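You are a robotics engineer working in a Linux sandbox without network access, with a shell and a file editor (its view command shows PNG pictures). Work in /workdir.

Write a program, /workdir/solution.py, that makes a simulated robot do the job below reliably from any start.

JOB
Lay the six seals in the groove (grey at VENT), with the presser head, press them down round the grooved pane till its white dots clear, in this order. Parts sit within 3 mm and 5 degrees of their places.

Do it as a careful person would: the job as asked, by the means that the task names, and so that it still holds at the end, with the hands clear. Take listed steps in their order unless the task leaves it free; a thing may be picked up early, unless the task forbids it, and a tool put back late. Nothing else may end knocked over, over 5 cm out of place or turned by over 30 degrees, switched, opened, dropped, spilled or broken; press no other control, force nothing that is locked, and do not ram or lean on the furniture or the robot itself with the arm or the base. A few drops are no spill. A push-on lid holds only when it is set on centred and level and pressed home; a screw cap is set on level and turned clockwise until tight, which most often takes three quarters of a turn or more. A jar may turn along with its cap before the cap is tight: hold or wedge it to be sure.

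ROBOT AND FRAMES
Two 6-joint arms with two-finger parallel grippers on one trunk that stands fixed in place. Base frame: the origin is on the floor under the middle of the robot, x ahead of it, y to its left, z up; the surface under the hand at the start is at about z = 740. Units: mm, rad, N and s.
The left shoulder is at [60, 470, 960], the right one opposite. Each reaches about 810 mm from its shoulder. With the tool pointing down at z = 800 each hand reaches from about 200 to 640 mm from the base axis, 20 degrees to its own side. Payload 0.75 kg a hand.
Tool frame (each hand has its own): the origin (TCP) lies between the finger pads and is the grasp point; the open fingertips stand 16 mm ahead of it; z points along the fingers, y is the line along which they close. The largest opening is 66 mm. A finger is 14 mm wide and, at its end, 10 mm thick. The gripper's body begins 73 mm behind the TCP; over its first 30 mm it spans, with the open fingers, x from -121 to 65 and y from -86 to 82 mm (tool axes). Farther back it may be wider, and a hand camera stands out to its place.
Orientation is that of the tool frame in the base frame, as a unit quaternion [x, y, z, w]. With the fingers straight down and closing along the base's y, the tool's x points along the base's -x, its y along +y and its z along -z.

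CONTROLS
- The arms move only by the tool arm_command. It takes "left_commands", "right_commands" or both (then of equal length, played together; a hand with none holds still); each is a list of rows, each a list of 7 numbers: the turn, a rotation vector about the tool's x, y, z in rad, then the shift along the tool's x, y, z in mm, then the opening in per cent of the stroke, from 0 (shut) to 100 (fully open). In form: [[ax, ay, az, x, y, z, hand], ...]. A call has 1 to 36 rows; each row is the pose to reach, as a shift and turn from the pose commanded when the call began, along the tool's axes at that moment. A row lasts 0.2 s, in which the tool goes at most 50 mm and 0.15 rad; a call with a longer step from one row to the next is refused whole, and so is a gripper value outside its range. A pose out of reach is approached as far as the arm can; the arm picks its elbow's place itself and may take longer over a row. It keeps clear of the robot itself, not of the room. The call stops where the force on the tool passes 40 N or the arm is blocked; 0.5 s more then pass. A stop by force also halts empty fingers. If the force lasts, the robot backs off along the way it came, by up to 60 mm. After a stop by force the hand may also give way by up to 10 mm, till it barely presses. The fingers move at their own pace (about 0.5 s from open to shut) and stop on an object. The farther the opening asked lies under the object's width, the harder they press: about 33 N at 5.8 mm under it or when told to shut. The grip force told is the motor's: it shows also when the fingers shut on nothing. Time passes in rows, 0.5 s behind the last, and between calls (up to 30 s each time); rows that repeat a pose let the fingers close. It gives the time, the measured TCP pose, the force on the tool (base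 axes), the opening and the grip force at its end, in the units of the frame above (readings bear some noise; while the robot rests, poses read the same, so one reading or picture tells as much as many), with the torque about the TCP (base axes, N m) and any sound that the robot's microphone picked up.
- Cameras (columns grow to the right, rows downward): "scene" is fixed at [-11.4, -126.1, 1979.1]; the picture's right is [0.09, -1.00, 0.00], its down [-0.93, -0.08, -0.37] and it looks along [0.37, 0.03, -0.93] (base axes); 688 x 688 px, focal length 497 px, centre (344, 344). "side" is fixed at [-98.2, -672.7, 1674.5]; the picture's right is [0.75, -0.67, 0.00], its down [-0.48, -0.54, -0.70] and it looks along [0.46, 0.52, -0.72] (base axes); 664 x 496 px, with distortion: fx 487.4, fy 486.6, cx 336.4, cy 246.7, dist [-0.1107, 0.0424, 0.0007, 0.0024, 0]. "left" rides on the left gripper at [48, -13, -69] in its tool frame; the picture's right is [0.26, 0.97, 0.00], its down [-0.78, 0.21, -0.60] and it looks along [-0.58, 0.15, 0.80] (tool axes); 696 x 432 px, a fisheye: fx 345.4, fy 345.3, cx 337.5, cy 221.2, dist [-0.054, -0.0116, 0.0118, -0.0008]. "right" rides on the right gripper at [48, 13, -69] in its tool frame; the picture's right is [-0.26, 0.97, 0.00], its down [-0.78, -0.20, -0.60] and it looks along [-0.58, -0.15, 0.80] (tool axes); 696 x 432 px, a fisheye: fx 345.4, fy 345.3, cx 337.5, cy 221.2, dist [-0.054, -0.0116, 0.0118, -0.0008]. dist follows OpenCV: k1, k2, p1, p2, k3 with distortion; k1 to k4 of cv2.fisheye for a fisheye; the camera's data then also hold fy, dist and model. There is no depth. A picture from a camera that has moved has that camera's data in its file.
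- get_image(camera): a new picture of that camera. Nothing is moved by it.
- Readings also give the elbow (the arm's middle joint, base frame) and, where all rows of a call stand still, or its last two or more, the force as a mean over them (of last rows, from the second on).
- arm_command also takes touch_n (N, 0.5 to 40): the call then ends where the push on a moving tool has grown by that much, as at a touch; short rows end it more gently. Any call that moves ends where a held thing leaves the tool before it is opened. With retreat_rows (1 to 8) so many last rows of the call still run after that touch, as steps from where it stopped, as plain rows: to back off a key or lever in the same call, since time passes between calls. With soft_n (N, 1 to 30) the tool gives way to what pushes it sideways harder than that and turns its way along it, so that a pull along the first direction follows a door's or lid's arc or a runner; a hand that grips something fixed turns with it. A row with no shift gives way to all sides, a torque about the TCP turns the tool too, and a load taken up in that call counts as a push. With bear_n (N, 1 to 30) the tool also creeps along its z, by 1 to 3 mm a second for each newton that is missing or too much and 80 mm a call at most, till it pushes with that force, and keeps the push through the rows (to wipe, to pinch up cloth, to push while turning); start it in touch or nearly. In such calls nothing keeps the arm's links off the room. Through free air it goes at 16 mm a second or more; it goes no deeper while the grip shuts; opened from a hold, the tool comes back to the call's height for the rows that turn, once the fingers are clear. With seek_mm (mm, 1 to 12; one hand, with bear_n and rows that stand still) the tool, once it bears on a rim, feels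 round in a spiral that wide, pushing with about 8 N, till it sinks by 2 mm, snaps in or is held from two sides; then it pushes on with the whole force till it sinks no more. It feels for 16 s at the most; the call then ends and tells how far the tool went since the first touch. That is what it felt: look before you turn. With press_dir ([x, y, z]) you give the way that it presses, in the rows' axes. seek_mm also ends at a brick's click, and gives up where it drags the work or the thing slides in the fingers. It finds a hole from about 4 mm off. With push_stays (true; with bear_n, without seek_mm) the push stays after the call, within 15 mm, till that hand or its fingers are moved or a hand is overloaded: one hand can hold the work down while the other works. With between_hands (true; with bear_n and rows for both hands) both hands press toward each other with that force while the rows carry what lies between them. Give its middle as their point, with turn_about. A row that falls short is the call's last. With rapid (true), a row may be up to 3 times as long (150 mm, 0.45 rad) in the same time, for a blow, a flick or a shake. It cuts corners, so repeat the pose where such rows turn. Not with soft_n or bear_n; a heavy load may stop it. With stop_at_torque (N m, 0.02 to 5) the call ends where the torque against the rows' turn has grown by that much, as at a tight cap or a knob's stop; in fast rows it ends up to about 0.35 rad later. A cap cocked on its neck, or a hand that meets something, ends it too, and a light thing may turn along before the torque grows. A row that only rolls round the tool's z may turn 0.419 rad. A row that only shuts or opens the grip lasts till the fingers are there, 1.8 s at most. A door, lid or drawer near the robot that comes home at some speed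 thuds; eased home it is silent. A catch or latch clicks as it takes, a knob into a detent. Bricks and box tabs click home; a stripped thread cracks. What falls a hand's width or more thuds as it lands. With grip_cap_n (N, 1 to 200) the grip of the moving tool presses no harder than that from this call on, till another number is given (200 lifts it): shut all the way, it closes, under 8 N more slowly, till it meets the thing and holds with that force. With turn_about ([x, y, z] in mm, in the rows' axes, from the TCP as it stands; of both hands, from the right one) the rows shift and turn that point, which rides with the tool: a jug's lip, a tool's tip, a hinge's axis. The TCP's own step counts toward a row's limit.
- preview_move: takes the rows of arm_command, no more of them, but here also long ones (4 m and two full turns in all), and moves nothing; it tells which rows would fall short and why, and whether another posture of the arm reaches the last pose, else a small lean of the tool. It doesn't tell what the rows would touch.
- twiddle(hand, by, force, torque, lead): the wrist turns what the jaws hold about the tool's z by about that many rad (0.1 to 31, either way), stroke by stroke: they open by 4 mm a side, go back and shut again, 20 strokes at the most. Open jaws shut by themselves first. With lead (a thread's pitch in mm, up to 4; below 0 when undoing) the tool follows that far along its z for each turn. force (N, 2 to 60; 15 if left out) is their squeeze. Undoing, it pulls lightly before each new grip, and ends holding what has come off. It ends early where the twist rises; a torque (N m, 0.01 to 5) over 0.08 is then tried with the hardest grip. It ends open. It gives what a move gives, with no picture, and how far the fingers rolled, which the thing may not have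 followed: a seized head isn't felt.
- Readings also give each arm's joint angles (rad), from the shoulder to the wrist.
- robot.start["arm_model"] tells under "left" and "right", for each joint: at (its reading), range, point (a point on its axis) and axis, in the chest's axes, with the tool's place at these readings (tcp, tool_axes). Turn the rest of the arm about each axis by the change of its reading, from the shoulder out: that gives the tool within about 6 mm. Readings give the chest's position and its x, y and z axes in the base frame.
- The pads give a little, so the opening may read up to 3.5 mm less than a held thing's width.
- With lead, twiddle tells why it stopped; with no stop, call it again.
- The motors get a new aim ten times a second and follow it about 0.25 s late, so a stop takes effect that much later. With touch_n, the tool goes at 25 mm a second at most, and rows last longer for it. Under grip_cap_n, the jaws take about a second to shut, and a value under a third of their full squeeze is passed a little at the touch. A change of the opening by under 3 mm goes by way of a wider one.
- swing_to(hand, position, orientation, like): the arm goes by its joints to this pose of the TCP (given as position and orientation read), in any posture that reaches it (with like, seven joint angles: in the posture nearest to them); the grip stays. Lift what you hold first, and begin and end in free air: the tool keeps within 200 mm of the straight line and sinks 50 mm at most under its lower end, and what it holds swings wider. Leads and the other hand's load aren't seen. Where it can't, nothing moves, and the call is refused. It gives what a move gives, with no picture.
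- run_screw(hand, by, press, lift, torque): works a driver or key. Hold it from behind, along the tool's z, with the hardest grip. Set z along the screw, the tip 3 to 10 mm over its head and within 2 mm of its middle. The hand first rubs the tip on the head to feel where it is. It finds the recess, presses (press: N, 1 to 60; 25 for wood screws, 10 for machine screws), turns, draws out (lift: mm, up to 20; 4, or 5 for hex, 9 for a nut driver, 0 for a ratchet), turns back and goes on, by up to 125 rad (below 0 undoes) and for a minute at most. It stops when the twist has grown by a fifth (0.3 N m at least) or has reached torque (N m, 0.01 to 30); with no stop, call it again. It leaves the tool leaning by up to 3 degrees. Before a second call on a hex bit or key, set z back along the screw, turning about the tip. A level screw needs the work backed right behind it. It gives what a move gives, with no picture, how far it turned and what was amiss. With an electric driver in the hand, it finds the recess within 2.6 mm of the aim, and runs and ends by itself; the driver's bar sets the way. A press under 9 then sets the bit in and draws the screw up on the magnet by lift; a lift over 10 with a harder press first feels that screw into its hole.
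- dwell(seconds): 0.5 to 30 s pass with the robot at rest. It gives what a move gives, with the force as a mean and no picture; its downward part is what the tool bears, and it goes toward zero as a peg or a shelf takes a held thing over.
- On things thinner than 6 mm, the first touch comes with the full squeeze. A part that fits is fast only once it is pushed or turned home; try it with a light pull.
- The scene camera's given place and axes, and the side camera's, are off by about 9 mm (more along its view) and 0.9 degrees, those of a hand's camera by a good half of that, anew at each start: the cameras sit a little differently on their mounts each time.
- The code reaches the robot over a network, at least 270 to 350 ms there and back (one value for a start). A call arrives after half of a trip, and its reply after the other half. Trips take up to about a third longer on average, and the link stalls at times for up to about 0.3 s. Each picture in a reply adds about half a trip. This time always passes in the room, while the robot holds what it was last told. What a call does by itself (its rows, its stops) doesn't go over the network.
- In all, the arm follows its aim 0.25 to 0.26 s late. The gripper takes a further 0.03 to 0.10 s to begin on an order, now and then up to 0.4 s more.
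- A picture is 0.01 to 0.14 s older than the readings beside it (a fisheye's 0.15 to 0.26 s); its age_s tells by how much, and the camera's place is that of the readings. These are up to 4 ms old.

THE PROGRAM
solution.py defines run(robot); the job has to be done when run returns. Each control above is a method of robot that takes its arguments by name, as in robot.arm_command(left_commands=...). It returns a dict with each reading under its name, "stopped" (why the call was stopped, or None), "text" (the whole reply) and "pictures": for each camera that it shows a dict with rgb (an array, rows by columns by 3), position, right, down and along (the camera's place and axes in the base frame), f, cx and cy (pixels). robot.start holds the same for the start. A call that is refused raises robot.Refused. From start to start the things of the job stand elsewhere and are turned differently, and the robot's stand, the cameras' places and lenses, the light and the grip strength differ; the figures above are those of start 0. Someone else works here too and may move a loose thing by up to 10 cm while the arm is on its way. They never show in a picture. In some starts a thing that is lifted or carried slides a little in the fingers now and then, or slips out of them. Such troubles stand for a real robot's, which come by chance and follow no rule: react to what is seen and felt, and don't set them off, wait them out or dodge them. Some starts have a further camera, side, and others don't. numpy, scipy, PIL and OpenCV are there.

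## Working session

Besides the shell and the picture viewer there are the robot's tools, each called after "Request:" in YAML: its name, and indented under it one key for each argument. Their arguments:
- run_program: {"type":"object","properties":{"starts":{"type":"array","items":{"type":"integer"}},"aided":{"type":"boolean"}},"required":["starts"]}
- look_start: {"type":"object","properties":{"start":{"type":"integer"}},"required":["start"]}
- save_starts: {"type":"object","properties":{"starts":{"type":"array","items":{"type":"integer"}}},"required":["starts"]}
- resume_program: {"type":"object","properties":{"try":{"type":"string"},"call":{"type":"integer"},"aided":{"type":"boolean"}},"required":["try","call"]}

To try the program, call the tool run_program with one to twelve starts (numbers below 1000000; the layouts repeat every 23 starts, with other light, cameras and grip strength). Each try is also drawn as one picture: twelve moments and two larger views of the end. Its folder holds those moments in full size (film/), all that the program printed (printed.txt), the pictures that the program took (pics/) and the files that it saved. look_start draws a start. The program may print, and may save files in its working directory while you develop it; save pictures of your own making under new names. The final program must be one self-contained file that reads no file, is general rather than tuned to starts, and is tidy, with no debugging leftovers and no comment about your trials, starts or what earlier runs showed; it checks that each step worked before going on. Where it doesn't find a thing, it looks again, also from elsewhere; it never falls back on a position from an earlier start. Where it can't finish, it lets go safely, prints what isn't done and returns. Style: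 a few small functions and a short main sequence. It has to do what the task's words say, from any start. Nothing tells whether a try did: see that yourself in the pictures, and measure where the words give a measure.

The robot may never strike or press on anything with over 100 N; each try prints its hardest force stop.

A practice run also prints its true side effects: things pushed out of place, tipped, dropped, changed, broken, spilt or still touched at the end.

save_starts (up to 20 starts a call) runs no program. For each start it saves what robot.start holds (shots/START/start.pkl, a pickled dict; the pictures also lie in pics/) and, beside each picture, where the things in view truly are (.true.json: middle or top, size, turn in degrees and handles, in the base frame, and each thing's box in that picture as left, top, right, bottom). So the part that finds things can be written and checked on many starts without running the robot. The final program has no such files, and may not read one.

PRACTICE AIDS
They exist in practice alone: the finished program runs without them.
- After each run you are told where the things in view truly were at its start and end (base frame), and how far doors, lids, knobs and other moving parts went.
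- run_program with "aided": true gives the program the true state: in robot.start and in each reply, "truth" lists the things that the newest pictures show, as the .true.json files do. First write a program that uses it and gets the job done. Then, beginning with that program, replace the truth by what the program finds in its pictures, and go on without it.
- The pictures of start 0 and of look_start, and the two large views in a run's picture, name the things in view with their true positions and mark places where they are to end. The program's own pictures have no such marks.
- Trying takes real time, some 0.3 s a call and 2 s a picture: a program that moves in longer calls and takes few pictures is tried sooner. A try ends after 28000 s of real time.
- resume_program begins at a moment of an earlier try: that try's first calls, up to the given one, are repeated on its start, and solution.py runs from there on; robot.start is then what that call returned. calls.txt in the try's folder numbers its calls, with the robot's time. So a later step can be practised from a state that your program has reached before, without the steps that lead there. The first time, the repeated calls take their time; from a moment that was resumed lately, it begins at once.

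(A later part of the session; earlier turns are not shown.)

```bash
cd /workdir && cat src/d_arm.py src/e_search.py
```

```text
# ---------------------------------------------------------------- arms

class Arm:
    """One arm: its kinematics, the errors of its readings, and moves that allow for friction."""

    JOINTS = [0, 1, 3, 4, 5, 6]
    SHOULDER = np.eye(6)[1]
    FRICTION = np.array([2.5, 20.5, 5.5, 2.5, 3.5, 3.5]) / 1000     # a moving joint trails its aim by this
    GIVE = np.array([4.5, 4.5, 4.5, 20, 20, 20]) / 1e6              # and yields by this to each N mm

    def __init__(self, robot, side):
        self.robot, self.side = robot, side
        model, chest = robot.start["arm_model"][side], np.array(robot.start["chest position"])
        self.at, self.range = (np.array(model[key])[self.JOINTS] for key in ("at", "range"))
        self.points = np.array(model["point"])[self.JOINTS] + chest
        self.axes = unit(np.array(model["axis"])[self.JOINTS])
        self.home = pose(model["tcp"] + chest, Rotation.from_matrix(np.transpose(model["tool_axes"])).as_rotvec())
        self.shoulder = self.points[1]
        self.lens = View(robot.start["pictures"][side])
        self.told_mount = inv(self.home) @ self.lens.camera
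        self.mount = self.told_mount          # of the camera, from the fingers
        self.errors = np.zeros(12)            # of the six joints' zeros and of the hand's seat
        self.sag = np.array([0, -0.01, 0, 0, 0, 0])    # how far the aim must lie off to bear the arm's weight
        self.opening = STROKE
        self.load = self.held = None          # the thing between the fingers, and its pose in the hand
        self.failed = []                      # poses at which a grip did not work
        self.read(robot.start)
        self.aim = self.forward(self.joints)

    def links(self, q):
        frames = [np.eye(4)]
        for point, axis, angle in zip(self.points, self.axes, q - self.at):
            turn = pose(turn=axis * angle)
            turn[:3, 3] = point - turn[:3, :3] @ point
            frames.append(frames[-1] @ turn)
        return frames

    def forward(self, q):
        return self.links(q)[-1] @ self.home

    def jacobian(self, q, point):
        frames = np.array(self.links(q)[:6])
        axes = np.einsum("nij,nj->ni", frames[:, :3, :3], self.axes)
        pivots = np.einsum("nij,nj->ni", frames[:, :3, :3], self.points) + frames[:, :3, 3]
        return np.vstack([np.cross(axes, point - pivots).T, axes.T])

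    def refine(self, q, T):
        for _ in range(3):
            now = self.forward(q)
            q = q + np.linalg.solve(self.jacobian(q, now[:3, 3]), difference(T, now))
        return q

    def inverse(self, T):
        """Joint angles, elbow up, that bring the read tool pose near T, or None."""
        upper, fore = self.points[2] - self.shoulder, self.points[4] - self.points[2]
        a, b = np.linalg.norm(upper), np.linalg.norm(fore)
        reach = apply(T @ inv(self.home), self.points[4]) - self.shoulder
        c = np.linalg.norm(reach)
        if not abs(a - b) + 1 < c < a + b:
            return None
        side = self.axes[1]
        q = self.at.copy()
        q[0] += angle_about(self.axes[0], upper + fore, reach)
        q[1] += angle_about(side, upper, UP) + np.arccos(reach[2] / c) - np.arccos((a * a + c * c - b * b) / (2 * a * c))
        q[2] += np.arccos((c * c - a * a - b * b) / (2 * a * b)) - angle_about(side, upper, fore)
        rest = self.links(q)[3][:3, :3].T @ T[:3, :3]
        q[3] += angle_about(self.axes[3], self.home[:3, 2], rest[:, 2])
        q[4] += np.arccos(unit(fore) @ rest[:, 2]) - np.arccos(unit(fore) @ self.home[:3, 2])
        frame = self.links(q)[5][:3, :3]
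        q[5] += angle_about(self.axes[5], self.home[:3, 0], frame.T @ T[:3, 0])
        q[5] = (q[5] + np.pi) % (2 * np.pi) - np.pi
        return q

    def hand(self, q=None, errors=None):
        """Where the fingers truly are at these readings."""
        errors = self.errors if errors is None else errors
        return self.forward((self.joints if q is None else q) + errors[:6]) @ pose(errors[6:9], errors[9:])

    def joints_for(self, hand, exact=False):
        tool = hand @ inv(pose(self.errors[6:9], self.errors[9:]))
        q = self.inverse(tool)
        if q is None:
            return None
        return (self.refine(q, tool) if exact else q) - self.errors[:6]

    def strain(self, hand):
        """0 for an easy pose, growing toward the joints' ends, infinite beyond them."""
        q = self.joints_for(hand)
        if q is None:
            return np.inf
        room = min((q - self.range[:, 0]).min(), (self.range[:, 1] - q).min(), q[2] - 0.45, q[4] - 0.2, 1.5 - abs(q[3]))
        return np.inf if room < 0.025 else max(0.0, 1 - room / 0.2)

    def read(self, reply):
        q = np.array(reply[self.side + "_joint angles"])[self.JOINTS]
        tcp = self.forward(q)[:3, 3]
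        self.joints = q + np.linalg.pinv(self.jacobian(q, tcp)[:3]) @ (reply[self.side + "_position"] - tcp)
        self.gap = reply[self.side + "_gripper_width"]
        self.force = np.array(reply[self.side + "_wrist_force"])

    def play(self, tools):
        """Sends tool poses as rows, with more rows between those that lie too far apart."""
        tools = [before @ pose(*(u * step)) for before, after in zip([self.aim, *tools], tools)
                 for step in [difference(inv(before) @ after, np.eye(4)).reshape(2, 3)]
                 for u in np.linspace(0, 1, 2 + int((np.linalg.norm(step, axis=1) / [48, 0.145]).max()))[1:]]
        for first in range(0, len(tools), 22):
            steps = [inv(self.aim) @ T for T in tools[first:first + 22]]
            rows = [[*map(float, turn_of(T)), *map(float, T[:3, 3]), 100 * self.opening / STROKE] for T in steps]
            reply = self.robot.arm_command(**{self.side + "_commands": rows})
            self.read(reply)
            self.aim = self.aim @ steps[-1]
            if reply["stopped"]:
                self.aim = self.forward(self.joints)
                raise Trouble(reply["stopped"])
            if self.load and self.gap < 4:
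                raise Trouble(f"the {self.load.kind} has slipped out")

    def route(self, start, goal, bow, steps):
        """Tool poses on the way between joint angles: at an even climb, and drawn in toward the shoulder by bow."""
        tools = np.array([self.forward(start + u * (goal - start)) for u in steps])
        tools[:, 2, 3] = (1 - steps) * self.forward(start)[2, 3] + steps * self.forward(goal)[2, 3]
        tools[:, :2, 3] += bow * np.sin(np.pi * steps)[:, None] * unit(self.shoulder[:2] - tools[:, :2, 3])
        return tools

    def led(self, q, way=0):
        """The aim that brings the joints to q when they go that way. The shoulder's load grows with the reach."""
        load = self.SHOULDER * (np.linalg.norm((self.forward(q)[:3, 3] - self.shoulder)[:2]) / 450 - 1)
        return q + self.sag - 0.028 * load + way * self.FRICTION * (1 + 0.7 * load)

    def drive(self, goal, pace=40.0, bow=0.0, learn=True):
        """Goes to joint angles, leading each joint by what weight and friction hold back."""
        way = np.sign(goal - self.joints) * (np.abs(goal - self.joints) > 0.0008)
        first, last = self.led(self.joints, way), self.led(goal, way)
        path = self.route(first, last, bow, np.linspace(0, 1, 9))
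        steps = np.array([difference(b, a).reshape(2, 3) for a, b in zip(path, path[1:])])
        count = int(8 * (np.linalg.norm(steps, axis=2) / [pace, 0.13]).max()) + 1
        speeds = np.ones(count) if count < 3 else np.r_[0.3, 0.7, np.ones(count - 2), 0.6, 0.3, 0.1]
        self.play(self.route(first, last, bow, np.cumsum(speeds) / speeds.sum()))
        short = goal - self.joints
        if np.abs(short).max() > 0.12:
            raise Trouble(f"the {self.side} arm is held back")
        if learn:
            self.sag = np.clip(self.sag + np.sign(short) * np.interp(np.abs(short), [0, 0.005, 0.03], [0, 0.002, 0.025]), -0.06, 0.06)

    def solve(self, hand):
        q = self.joints_for(hand, exact=True)
        if q is None or (q < self.range[:, 0]).any() or (q > self.range[:, 1]).any():
            raise Trouble(f"a pose is beyond the {self.side} arm's reach")
        return q

    def move(self, hand, pace=40.0, learn=True):
        self.drive(self.solve(hand), pace, learn=learn)

    def nudge(self, target, body, learn=True):
        """A short move of a held body to target that spares the stickiest joints."""
        now = self.hand() @ body
        weight = 1 / np.array([0.15, 0.15, 0.3, 0.5 * DEG, 0.5 * DEG, 0.12 * DEG])
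        slope = self.jacobian(self.joints + self.errors[:6], now[:3, 3]) * weight[:, None]
        spare = np.diag(1 / np.array([0.02, 0.05, 0.05, 0.004, 0.03, 0.02]) ** 2)
        way = np.linalg.solve(slope.T @ slope + spare, slope.T @ (weight * difference(target, now)))
        self.drive(self.joints + way, 6.0, learn=learn)

    def push(self, point, force):
        """Bears straight down at a point, leading each joint by as much as that force makes it yield."""
        aim, lead = self.refine(self.joints, self.aim), -force * self.GIVE * self.jacobian(self.joints, point)[2]
        self.play([self.forward(aim + u * lead) for u in (0.3, 0.6, 1, 1, 1, 1, 1, 1)])

    def fingers(self, opening):
        self.opening = opening
        self.play([self.aim] * 3)

    def sees(self, point):
        """Whether a point in the hand's frame lies below the picture's upper edge."""
        return self.lens.project([point], self.lens.camera @ inv(self.mount))[0, 1] > 14

    def picture(self):
        return View(self.robot.get_image(camera=self.side)["pictures"][self.side])

    def placed(self, view, q):
        """Puts a picture where the camera was at these readings, and masks the fingers in it."""
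        view.camera = self.hand(q) @ self.mount
        view.hide(finger_pieces(self.gap), self.hand(q))
        return view

    def look(self):
        return self.placed(self.picture(), self.joints)

    def find_mount(self, views):
        """Finds how the camera sits on the hand, from the fingers in its pictures."""
        seats = []
        for view in views:
            view.camera = self.told_mount
            starts = [pose(shift) for shift in (np.zeros(3), *7 * np.eye(3), *-7 * np.eye(3))]
            fingers, share, _ = best_fit(view, starts, finger_outline(self.gap), [4] * 3 + [0.01] * 3, (14, 10, 7, 5, 3, 1.5, 1))
            note("fingers", share, difference(fingers, np.eye(4)))
            if share > 0.6:
                seats.append(difference(fingers, np.eye(4)))
        if not seats:
            raise Trouble(f"the {self.side} hand's camera can't make out the fingers")
        self.mount = inv(pose(*np.median(seats, axis=0).reshape(2, 3))) @ self.told_mount
# ---------------------------------------------------------------- searching a picture

CELL = 3.0
GRID = np.stack(np.meshgrid(np.arange(60, 960, CELL), np.arange(-900, 960, CELL), indexing="ij"), -1)


def cells(points):
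    index = np.round((np.asarray(points)[..., :2] - GRID[0, 0]) / CELL).astype(int)
    return np.clip(index[..., 0], 0, GRID.shape[0] - 1), np.clip(index[..., 1], 0, GRID.shape[1] - 1)


def morph(image, operation, width):
    disc = cv2.getStructuringElement(cv2.MORPH_ELLIPSE, (int(width / CELL) | 1,) * 2)
    return cv2.morphologyEx(image.astype(np.float32), operation, disc)


def from_above(view, z):
    """The picture as a map of the level z."""
    return view.sample(view.project(np.dstack([GRID, np.full(GRID.shape[:2], z)])))


def beyond_pane(pane, points):
    """How far points lie outside the pane's edge."""
    local = np.abs((points[..., :2] - pane[:2, 3]) @ pane[:2, :2]) - (GROOVE_HALF - BEND)
    return np.linalg.norm(np.maximum(local, 0), axis=-1) - (BEND + PANE_RIM)


def middle_line(thing):
    return (thing.pose @ STATIONS[thing.kind])[:, :3, 3]


def centre(thing):
    return thing.pose[:3, 3] if thing.kind == "presser" else middle_line(thing).mean(0)


def apart(thing, other):
    return np.linalg.norm((centre(thing) - centre(other))[:2])


def on_table(thing):
    return centre(thing)[2] < TABLE + 8


def distance_map(points):
    free = np.ones(GRID.shape[:2], np.uint8)
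    free[cells(np.reshape(points, (-1, 3)))] = 0
    return CELL * np.minimum(cv2.distanceTransform(free, cv2.DIST_L2, 5), 999)


def ridges(shade, seen, full):
    """For twelve directions: how much darker a strip is than both its flanks, from 0 to 1."""
    shade, maps = np.log(shade + 10), []
    middle, around = morph(shade, cv2.MORPH_DILATE, 9), np.where(seen, shade, np.median(shade[seen]))
    for angle in np.arange(12) * np.pi / 12:
        step = np.array([-np.sin(angle), np.cos(angle)]) / CELL
        flanks = [np.maximum(*(np.roll(around, np.round(side * far * step).astype(int), (0, 1)) for far in (12, 19)))
                  for side in (1, -1)]
        maps.append(np.clip((np.minimum(*flanks) - middle) / full, 0, 1) * seen)
    return np.array(maps, np.float32)


def match(maps, frames, places, yaws):
    """Scores a line through frames, for every yaw and place, on maps by direction."""
    scores = []
    for yaw in yaws:
        turned = flat(0, 0, 0, yaw) @ frames
        direction = np.round(np.arctan2(turned[:, 1, 0], turned[:, 0, 0]) * 12 / np.pi).astype(int) % 12
        scores.append(maps[(direction, *cells(places[:, None] + turned[:, :2, 3]))].mean(1))
    return np.array(scores)


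def best_pose(scores, places, yaws, z):
    yaw, place = np.unravel_index(scores.argmax(), scores.shape)
    return flat(*places[place], z, yaws[yaw])


def spot_pane(view, guess=None):
    """Finds the groove's ring, anywhere or near a guess. Gives its pose and a score up to 1."""
    rgb, seen = from_above(view, PANE_TOP)
    maps = ridges(rgb[..., 2], seen, 0.2)
    if guess is None:
        places = GRID[50:210:3, ::3].reshape(-1, 2)
        yaws = np.arange(-90, 90, 6) * DEG
        guess = best_pose(match(maps, GROOVE[::4], places, yaws), places, yaws, PANE_TOP)
    places, yaws = GRID[np.linalg.norm(GRID - guess[:2, 3], axis=2) < 60], yaw_of(guess) + np.arange(-8, 9, 2) * DEG
    scores = match(maps, GROOVE, places, yaws)
    return best_pose(scores, places, yaws, PANE_TOP), scores.max()


def vent_sign(view, pane):
    """Above zero where the bluish VENT label is at the pane's -x, below zero where it is opposite."""
    patch = np.stack([*np.meshgrid(np.arange(57, 70), np.arange(-16, 17)), np.zeros((33, 13))], -1)
    (near, seen), (far, also) = (view.sample(view.project(side * patch, pane)) for side in (-1, 1))
    return np.median((near - far) @ [0, -1, 1]) * (seen & also).mean()


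def spot_seals(view, pane, allowed, laid):
    """Finds the loose seals where allowed, the clearest first. Parts under the pane count as unknown."""
    z = TABLE + 9
    rgb, seen = from_above(view, z)
    eye, red, shade = view.camera[:3, 3], rgb[..., 0], np.maximum(rgb @ [0, 1, -0.6], 0)
    if not (seen & allowed).any():
        return []
    on_pane = GRID + (eye[:2] - GRID) * (PANE_TOP - z) / (eye[2] - z)
    edge, bright, wood = beyond_pane(pane, GRID), *(np.percentile(c[seen & allowed], 60) for c in (red, shade))
    seen &= distance_map([point for seal in laid for point in middle_line(seal)])[cells(on_pane)] > 17
    unknown = ~seen | ((beyond_pane(pane, on_pane) < 3) & (edge > -30))
    tint = np.log((red + 15) / (rgb[..., 1] + 15))
    plain = np.abs(tint - np.median(tint[seen & allowed]) + 0.07) < 0.2
    maps = ridges(np.minimum(shade, 0.85 * wood), seen, 0.25) * (allowed & plain)
    maps = np.where(unknown, np.maximum(2 * maps - 1, 0), 2 * maps - 1)
    places, yaws = GRID[allowed & ((maps.max(0) > 0.3) | (unknown & (np.abs(edge) < 30)))], np.arange(0, 360, 4) * DEG
    found = []
    while len(places) and len(found) < 8:
        scores = {}
        for kind in ("corner", "straight"):
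            half = HALF_LENGTH[kind]
            past = np.array([station(kind, s) for s in (-half - 7, half + 7)])
            scores[kind] = (2 * half * match(maps, STATIONS[kind][1:-1:2], places, yaws)
                            - 15 * match(np.maximum(maps, 0), past, places, yaws))
        kind = max(scores, key=lambda kind: scores[kind].max())
        if scores[kind].max() < 35:
            break
        seal = Thing(kind, best_pose(scores[kind], places, yaws, TABLE))
        line = cells(middle_line(seal))
        shown = maps.max(0)[line] > 0.3
        if kind == "straight" and np.median(red[line][shown]) > 0.38 * bright:
            seal.kind = "vent"
        if (shown & (beyond_pane(pane, on_pane[line]) < -5)).mean() > 0.35:
            seal.pose[:3, 3] = *on_pane[cells(seal.pose[:3, 3])], PANE_TOP
        found.append(seal)
        maps[:, distance_map(np.c_[GRID[line], shown]) < 11] = -1
        places = places[np.maximum(*scores.values()).max(0) > 35]
    return found


def spot_presser(view, allowed):
    """Finds the blue knob: a list with the presser, or an empty one."""
    rgb, seen = from_above(view, TABLE + 38)
    blue = ((rgb[..., 2] > 1.25 * rgb[..., 0] + 10) & seen).astype(np.float32)
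    score = (2 * cv2.GaussianBlur(blue, (0, 0), 3) - 2.5 * cv2.GaussianBlur(blue, (0, 0), 10)) * allowed
    best = np.unravel_index(score.argmax(), score.shape)
    return [Thing("presser", flat(*GRID[best], TABLE, 0))] if score[best] > 0.5 else []


def spot_table(view, pane):
    """Gives the table's area and the part of it that large, unknown things cover."""
    rgb, seen = from_above(view, TABLE)
    edge = beyond_pane(pane, GRID)
    red, green, blue = np.log((rgb + 1) / np.median(rgb[seen & (edge > 20) & (edge < 80)], axis=0)).transpose(2, 0, 1)
    glaring = (rgb[..., 1] > 245) & (rgb[..., 1] - rgb[..., 2] > 28)
    bare = seen & (glaring | ((blue - green < 0.16) & (np.abs(red - green) < 0.15) & (green > -0.7)))
    _, parts = cv2.connectedComponents((morph(bare, cv2.MORPH_OPEN, 15) > 0).astype(np.uint8) | (edge < 20))
    table = np.zeros(GRID.shape[:2], np.uint8)
    cv2.fillConvexPoly(table, cv2.convexHull(cv2.findNonZero((parts == parts[cells(pane[:3, 3])]).astype(np.uint8))), 1)
    covered = morph(morph((table > 0) & ~bare & (edge > 20), cv2.MORPH_CLOSE, 15), cv2.MORPH_OPEN, 90)
    return table > 0, (covered > 0) & seen
```

```bash
cd /workdir && cat src/f_bench.py src/g_plan.py
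```

```text
# ---------------------------------------------------------------- the bench

def downward(heading, lean):
    """A hand that points down, its camera at the back, its fingers leaning forward to the heading."""
    return flat(0, 0, 0, heading) @ pose(turn=(0, np.pi - lean, 0))


def fit_pane(view, guess, shift=2, turn=0.01, reaches=(5, 3, 2, 1.5, 1)):
    """Fits the pane, allowing for a camera that is shifted and turned. Also gives the share that matches."""
    pane, share, count = fit(view, guess, lambda eye: PANE_OUTLINE, [shift] * 3 + [turn] * 3, reaches, inv(guess) @ view.camera)
    note("pane", share, count, difference(pane, guess), view=view, items=[(pane, pane_outline)])
    return (pane if share > 0.4 else guess), share


def camera_by_pane(view, guess):
    """The camera's pose in the pane's frame, from a picture whose own pose may be far off; or None."""
    told = view.camera
    for tilt in [np.zeros(3), *0.06 * np.eye(3), *-0.06 * np.eye(3)]:
        view.camera = told @ pose(turn=tilt)
        pane, share = fit_pane(view, spot_pane(view, guess)[0], 15, 0.1, (12, 12, 8, 5, 3, 2, 1.5, 1))
        if share > 0.75:
            return inv(pane) @ view.camera
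    return None


class Bench:
    """The two arms and what is known of the pane and the things round it."""

    def __init__(self, robot):
        self.robot, self.arms = robot, [Arm(robot, side) for side in ("left", "right")]
        self.cameras = [name for name in ("scene", "side") if name in robot.start["pictures"]]
        self.things, self.phantoms = [], []       # loose things; things that were seen and proved not to be there
        self.laid, self.pressed, self.done = {}, set(), set()
        self.home = None                          # where the presser stood
        self.pane = spot_pane(View(robot.start["pictures"]["scene"]))[0]
        self.ground = np.full(GRID.shape[:2], TABLE)

    def heights(self, without=None):
        """How high things stand on the table, as a map."""
        heights = self.ground.copy()
        for thing in [*self.things, *self.laid.values()]:
            if thing is without:
                continue
            if thing.kind == "presser":
                parts = [(thing.pose[:3, 3], DISC_RADIUS, DISC_TOP), (thing.pose[:3, 3], KNOB_RADIUS, KNOB_TOP)]
            else:
                parts = [(middle_line(thing), 6, SEAL_HEIGHT)]
            for line, radius, top in parts:
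                under = distance_map(line) < radius + 3
                heights[under] = np.maximum(heights[under], line[..., 2].max() + top)
        return heights

    def find_pane(self):
        for arm in self.arms:
            self.park(arm)
        for name in 2 * self.cameras:
            view = View(self.robot.get_image(camera=name)["pictures"][name])
            pane, score = spot_pane(view)
            if score > 0.6:
                self.pane = pane @ flat(0, 0, 0, np.pi * (vent_sign(view, pane) < 0))
                self.map_table(view)
                self.arms.sort(key=lambda arm: np.linalg.norm(arm.shoulder - pane[:3, 3]))
                return
        raise Trouble("the pane is not in sight")

    def map_table(self, view):
        """Maps what stands fixed: the pane, its holder's hoses, large things such as the leaflet, and the robot."""
        table, covered = spot_table(view, self.pane)
        local = (GRID - self.pane[:2, 3]) @ self.pane[:2, :2]
        hoses = (local[..., 0] > 110) & (local[..., 0] < 215) & (np.abs(local[..., 1]) < 70)
        covered = morph(covered, cv2.MORPH_DILATE, 25) > 0
        depth = CELL * cv2.distanceTransform(covered.astype(np.uint8), cv2.DIST_L2, 5)
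        self.ground = TABLE + np.minimum(3 * depth, 280) + 20 * hoses
        self.ground[beyond_pane(self.pane, GRID) < 1.5] = PANE_TOP
        reach = np.min([np.linalg.norm(GRID - arm.shoulder[:2], axis=2) for arm in self.arms], axis=0)
        self.ground[GRID[..., 0] < PLATFORM_FRONT] = PLATFORM_TOP
        self.ground[reach < 90] = 1100
        self.allowed = (morph(table & ~covered, cv2.MORPH_ERODE, 20) > 0) & ~hoses & (reach < 790)

    def fixed_view(self, name):
        """A picture from a fixed camera, shifted so that the pane lies where the hands found it."""
        view = View(self.robot.get_image(camera=name)["pictures"][name])
        view.camera[:2, 3] += self.pane[:2, 3] - spot_pane(view, self.pane)[0][:2, 3]
        return view

    def spot(self, view, allowed=True):
        allowed = allowed & self.allowed
        return spot_seals(view, self.pane, allowed, self.laid.values()) + spot_presser(view, allowed)

    def missing(self):
        needed = Counter(["presser", *(kind for index, (kind, _) in enumerate(SLOTS) if index not in self.laid)])
        return needed - Counter(thing.kind for thing in self.things)

    def searches(self):
        """What each fixed camera finds, and then what the hands' cameras find all over the table."""
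        for name in self.cameras:
            yield [thing for thing in self.spot(self.fixed_view(name))
                   if all(apart(thing, phantom) > 25 for phantom in self.phantoms)]
        for arm in self.arms:
            arm.opening = STROKE
            for point in GRID[25::55, ::55][self.allowed[25::55, ::55]]:
                if min(self.arms, key=lambda arm: np.linalg.norm(arm.shoulder[:2] - point)) is arm:
                    for hand in self.stands(arm, [[*point, PANE_TOP + 30]])[:1]:
                        self.travel(arm, hand)
                        yield self.spot(arm.look(), np.linalg.norm(GRID - point, axis=2) < 190)
            self.park(arm)

    def survey(self):
        """Finds the loose things anew, looking on from other places while some are missing."""
        for arm in self.arms:
            self.park(arm)
        self.things = []
        for found in self.searches():
            wanted = self.missing()
            for thing in found:
                if thing.kind in (wanted if on_table(thing) else self.missing()):
                    self.things = [other for other in self.things if apart(thing, other) > 18] + [thing]
            note("survey", [(t.kind, centre(t).round().tolist()) for t in found], dict(self.missing()))
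            if not self.missing():
                return

    def loose(self, kind):
        found = [thing for thing in self.things if thing.kind == kind]
        if not found:
            raise Trouble(f"no {kind} is in sight")
        return found

    def travel(self, arm, hand):
        """Goes to a pose by a way that clears what stands on the table."""
        goal, heights = arm.solve(hand), self.heights(arm.load)
        points = hand_points(arm.opening)
        if arm.load:
            points = np.vstack([points, apply(arm.held, pieces_of(arm.load.kind).reshape(-1, 3)[::7])])

        def room(bow):
            tools = arm.route(arm.joints + arm.errors[:6], goal + arm.errors[:6], bow, np.linspace(0.04, 0.96, 24))
            return min(20, *(clearance(heights, apply(tool, points)) for tool in tools)) - bow / 40

        arm.drive(goal, bow=max((0, 60, 120, 180), key=room))

    def park(self, arm):
        """Folds an arm and turns it away from the pane, out of the way and out of the cameras' sight."""
        toward = self.pane[:2, 3] - arm.shoulder[:2]
        bearing = np.arctan2(toward[1], toward[0]) + np.sign(arm.shoulder[1]) * 115 * DEG
        rest = flat(*arm.shoulder[:2], arm.shoulder[2] + 30, bearing) @ pose((290, 0, 0)) @ downward(0, 0)
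        if np.linalg.norm(arm.hand()[:3, 3] - rest[:3, 3]) > 120:
            self.travel(arm, rest)

    def stands(self, arm, points):
        """Easy hand poses from which the camera sees one of the points, the steepest and nearest first."""
        heights, body, found = self.heights(), hand_points(STROKE), []
        for point, far, heading, lean in itertools.product(points, (190, 260, 330), np.arange(12) * 30, (0, 15, 30, 45)):
            hand = pose(point) @ downward(heading * DEG, lean * DEG) @ pose((0.34 * far - 48, 0, 69 - 0.94 * far))
            if arm.strain(hand) < 0.4 and clearance(heights, apply(hand, body)) > 55:
                found.append((lean + far / 4, hand))
        return [hand for _, hand in sorted(found, key=lambda entry: entry[0])]

    def viewpoints(self, arm, count):
        """Hand poses, as unlike each other as can be, from which the camera sees the pane."""
        found = self.stands(arm, apply(self.pane, [[0, y, 0] for y in (0, 60, -60, 120, -120)]))[:120]
        joints = np.array([arm.joints_for(hand) * [2, 2, 2, 2, 2, 0.7] for hand in found])
        chosen = [int(np.abs(joints[:, 5]).argmin())] if found else []
        while len(chosen) < min(count, len(found)):
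            chosen.append(int(np.linalg.norm(joints[:, None] - joints[chosen], axis=2).min(1).argmax()))
        return [found[k] for k in sorted(chosen, key=lambda k: joints[k, 5])]

    def calibrate(self):
        """Finds each camera's seat from the fingers in its pictures, and the arms' errors from the pane."""
        sightings, prior = [], self.pane
        for arm in self.arms:
            shots = {}
            for hand in self.viewpoints(arm, 5):
                self.travel(arm, hand)
                shots[arm.picture()] = arm.joints
            self.park(arm)
            arm.find_mount(shots)
            for view in 2 * list(shots):
                if view in shots and (camera := camera_by_pane(arm.placed(view, shots[view]), self.pane)) is not None:
                    sightings.append((arm, shots.pop(view), camera))
                    self.solve_errors(sightings, prior)
            if sum(sighting[0] is arm for sighting in sightings) < 2:
                raise Trouble(f"the {arm.side} hand's camera can't make out the pane")
        self.map_table(self.fixed_view(self.cameras[0]))

    def solve_errors(self, sightings, prior):
        usual = np.r_[20, 20, 2 * DEG, 2 * [*np.array([1, 1, 1, 3, 1.5, 2]) * DEG, 1.5, 1.5, 1.5, *[0.4 * DEG] * 3]]

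        def misses(x):
            x = x * usual
            self.pane = prior @ flat(x[0], x[1], 0, x[2])
            self.arms[0].errors, self.arms[1].errors = x[3:].reshape(2, 12)
            gaps = [difference(arm.hand(q) @ arm.mount, self.pane @ camera) for arm, q, camera in sightings]
            return np.r_[x / usual, (gaps / np.repeat([1.0, 0.2 * DEG], 3)).ravel()]

        r = misses(least_squares(misses, np.zeros(len(usual)), loss="soft_l1", f_scale=2).x)
        note("solve", np.abs(r[27:]).reshape(-1, 6).max(1), self.pane[:2, 3], self.arms[0].errors[:6] / DEG, self.arms[1].errors[:6] / DEG)


def clearance(heights, points):
    return (points[:, 2] - heights[cells(points)]).min()
# ---------------------------------------------------------------- planning

@dataclass
class Plan:
    cost: float
    arm: Arm
    grip: np.ndarray        # the hand in the thing's frame
    gap: float              # the opening with which the fingers go round it
    target: np.ndarray


def seal_grip(kind, s, heading, lean):
    tips = station(kind, s) @ pose((0, 0, 5.6 + 5.5 * abs(np.sin(lean)))) @ downward(heading, lean)
    return tips @ pose((0, 0, -FINGERTIP))


def grips(arm, kind, exact=False):
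    """Ways to hold a thing, with their costs. For exact work the camera must see a seal's near end."""
    found = []
    if kind == "presser":
        for heading, lean in itertools.product(np.arange(0, 360, 15) * DEG, np.arange(0, 46, 9) * DEG):
            tips = pose((0, 0, DISC_TOP + 2 + 12 * np.sin(lean))) @ downward(heading, lean)
            found.append((1.5 * lean, tips @ pose((0, 0, -FINGERTIP))))
        return sorted(found, key=lambda entry: entry[0])
    half = HALF_LENGTH[kind]
    for s, heading, lean in itertools.product(np.arange(6 - half, half - 5, 4), (0, np.pi), np.array([0, 12, 24, 35, -12, -24]) * DEG):
        grip = seal_grip(kind, s, heading, lean)
        near_end = apply(inv(grip) @ station(kind, -half * np.cos(heading)), SEAL_HEIGHT * UP)
        if not exact or (abs(s) < 42 and arm.sees(near_end)):
            found.append(((s / 22) ** 2 + abs(lean) * (1.5 if lean > 0 else 2.5), grip))
    return sorted(found, key=lambda entry: entry[0])


def effort(arm, hand, heights, kind):
    """The cost of having the open hand at a pose, and the widest opening that has room there."""
    for extra, cost in ((28, 0), (18, 0.3), (8, 1.5)):
        gap = extra + width_of(kind)
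        if clearance(heights, apply(hand, hand_points(gap))) > 1:
            strain = max(arm.strain(hand), arm.strain(raised(hand, CARRY)))
            failures = sum(np.abs(difference(hand, other) * np.repeat([1, 60], 3)).max() < 10 for other in arm.failed)
            return cost + 2 * strain ** 2 + 4 * failures, gap - 4 * (extra > 8)
    return np.inf, 0


def usable(arm, kind, places, choices, heights, most):
    """The cheapest of the grips that work at one of the places: (cost, grip, gap, place)."""
    found = []
    for cost, grip in choices:
        if len(found) >= most and cost >= found[most - 1][0]:
            break
        (extra, gap), place = min(((effort(arm, place @ grip, heights, kind), place) for place in places),
                                  key=lambda entry: entry[0][0])
        if extra < np.inf:
            found = sorted(found + [(cost + extra, grip, gap, place)], key=lambda entry: entry[0])
    return found[:most]


def plan_move(arm, thing, holds, heights):
    """The best way to take a thing, among holds that are known to work at their targets; or None."""
    found = usable(arm, thing.kind, [thing.pose], [entry[:2] for entry in holds], heights, 1)
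    if not found:
        return None
    cost, grip, gap, _ = found[0]
    return Plan(cost, arm, grip, gap, next(entry[3] for entry in holds if entry[1] is grip))


def turned(point):
    return [flat(*point, yaw) for yaw in np.arange(0, 360, 30) * DEG]


def free_places(bench, thing, heights, shared=False):
    """Places on the bare table for a thing: the nearest first, or those in easiest reach of both arms if need be."""
    room = CELL * cv2.distanceTransform((bench.allowed & (heights <= TABLE)).astype(np.uint8), cv2.DIST_L2, 5)
    spots = GRID[::7, ::7][((room > 25) & (GRID[..., 0] > PLATFORM_FRONT + 90))[::7, ::7]]
    reach = np.max([np.linalg.norm(spots - arm.shoulder[:2], axis=1) for arm in bench.arms], axis=0)
    if np.linalg.norm(thing.pose[:3, 3] - bench.arms[0].shoulder) < 560 and not shared:
        reach = np.linalg.norm(spots - thing.pose[:2, 3], axis=1)
    for spot in spots[np.argsort(reach)[:120]]:
        if thing.kind == "presser":
            if room[cells(spot)] > DISC_RADIUS + 22:
                yield Thing(thing.kind, flat(*spot, TABLE, 0))
            continue
        for place in turned([*spot, TABLE]):
            if room[cells(middle_line(Thing(thing.kind, place)))].min() > 24:
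                yield Thing(thing.kind, place)


def some_places(bench, thing, shared=False):
    return [place.pose for place in itertools.islice(free_places(bench, thing, bench.heights(thing), shared), 48)]


def choose(bench, thing, arm, targets, choices):
    """Plans the next move that brings a thing toward one of the targets, where arm is to set it down with one of these grips."""
    heights = bench.heights(thing)
    holds = usable(arm, thing.kind, targets, choices, heights, 60)
    direct = plan_move(arm, thing, holds, heights)
    if direct and direct.cost < 3.2:
        return direct
    options = [direct] if direct else []
    for first in bench.arms:
        takes = usable(first, thing.kind, [thing.pose], grips(first, thing.kind), heights, 10)
        tries = 0
        for place in free_places(bench, thing, heights) if takes else ():
            there = usable(first, thing.kind, [place.pose], [entry[:2] for entry in takes], heights, 1)
            onward = there and plan_move(arm, place, holds[:24], heights)
            if onward:
                cost, grip, _, _ = there[0]
                gap = next(entry[2] for entry in takes if entry[1] is grip)
                options.append(Plan(3 + 0.5 * cost + onward.cost, first, grip, gap, place.pose))
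                tries += 1
                if tries == 12:
                    break
    return min(options, key=lambda plan: plan.cost, default=None)


def slot_targets(bench, index):
    kind, slot = SLOTS[index]
    return [bench.pane @ slot @ flat(0, 0, 0, yaw) for yaw in ((0,) if kind == "corner" else (0, np.pi))]
```

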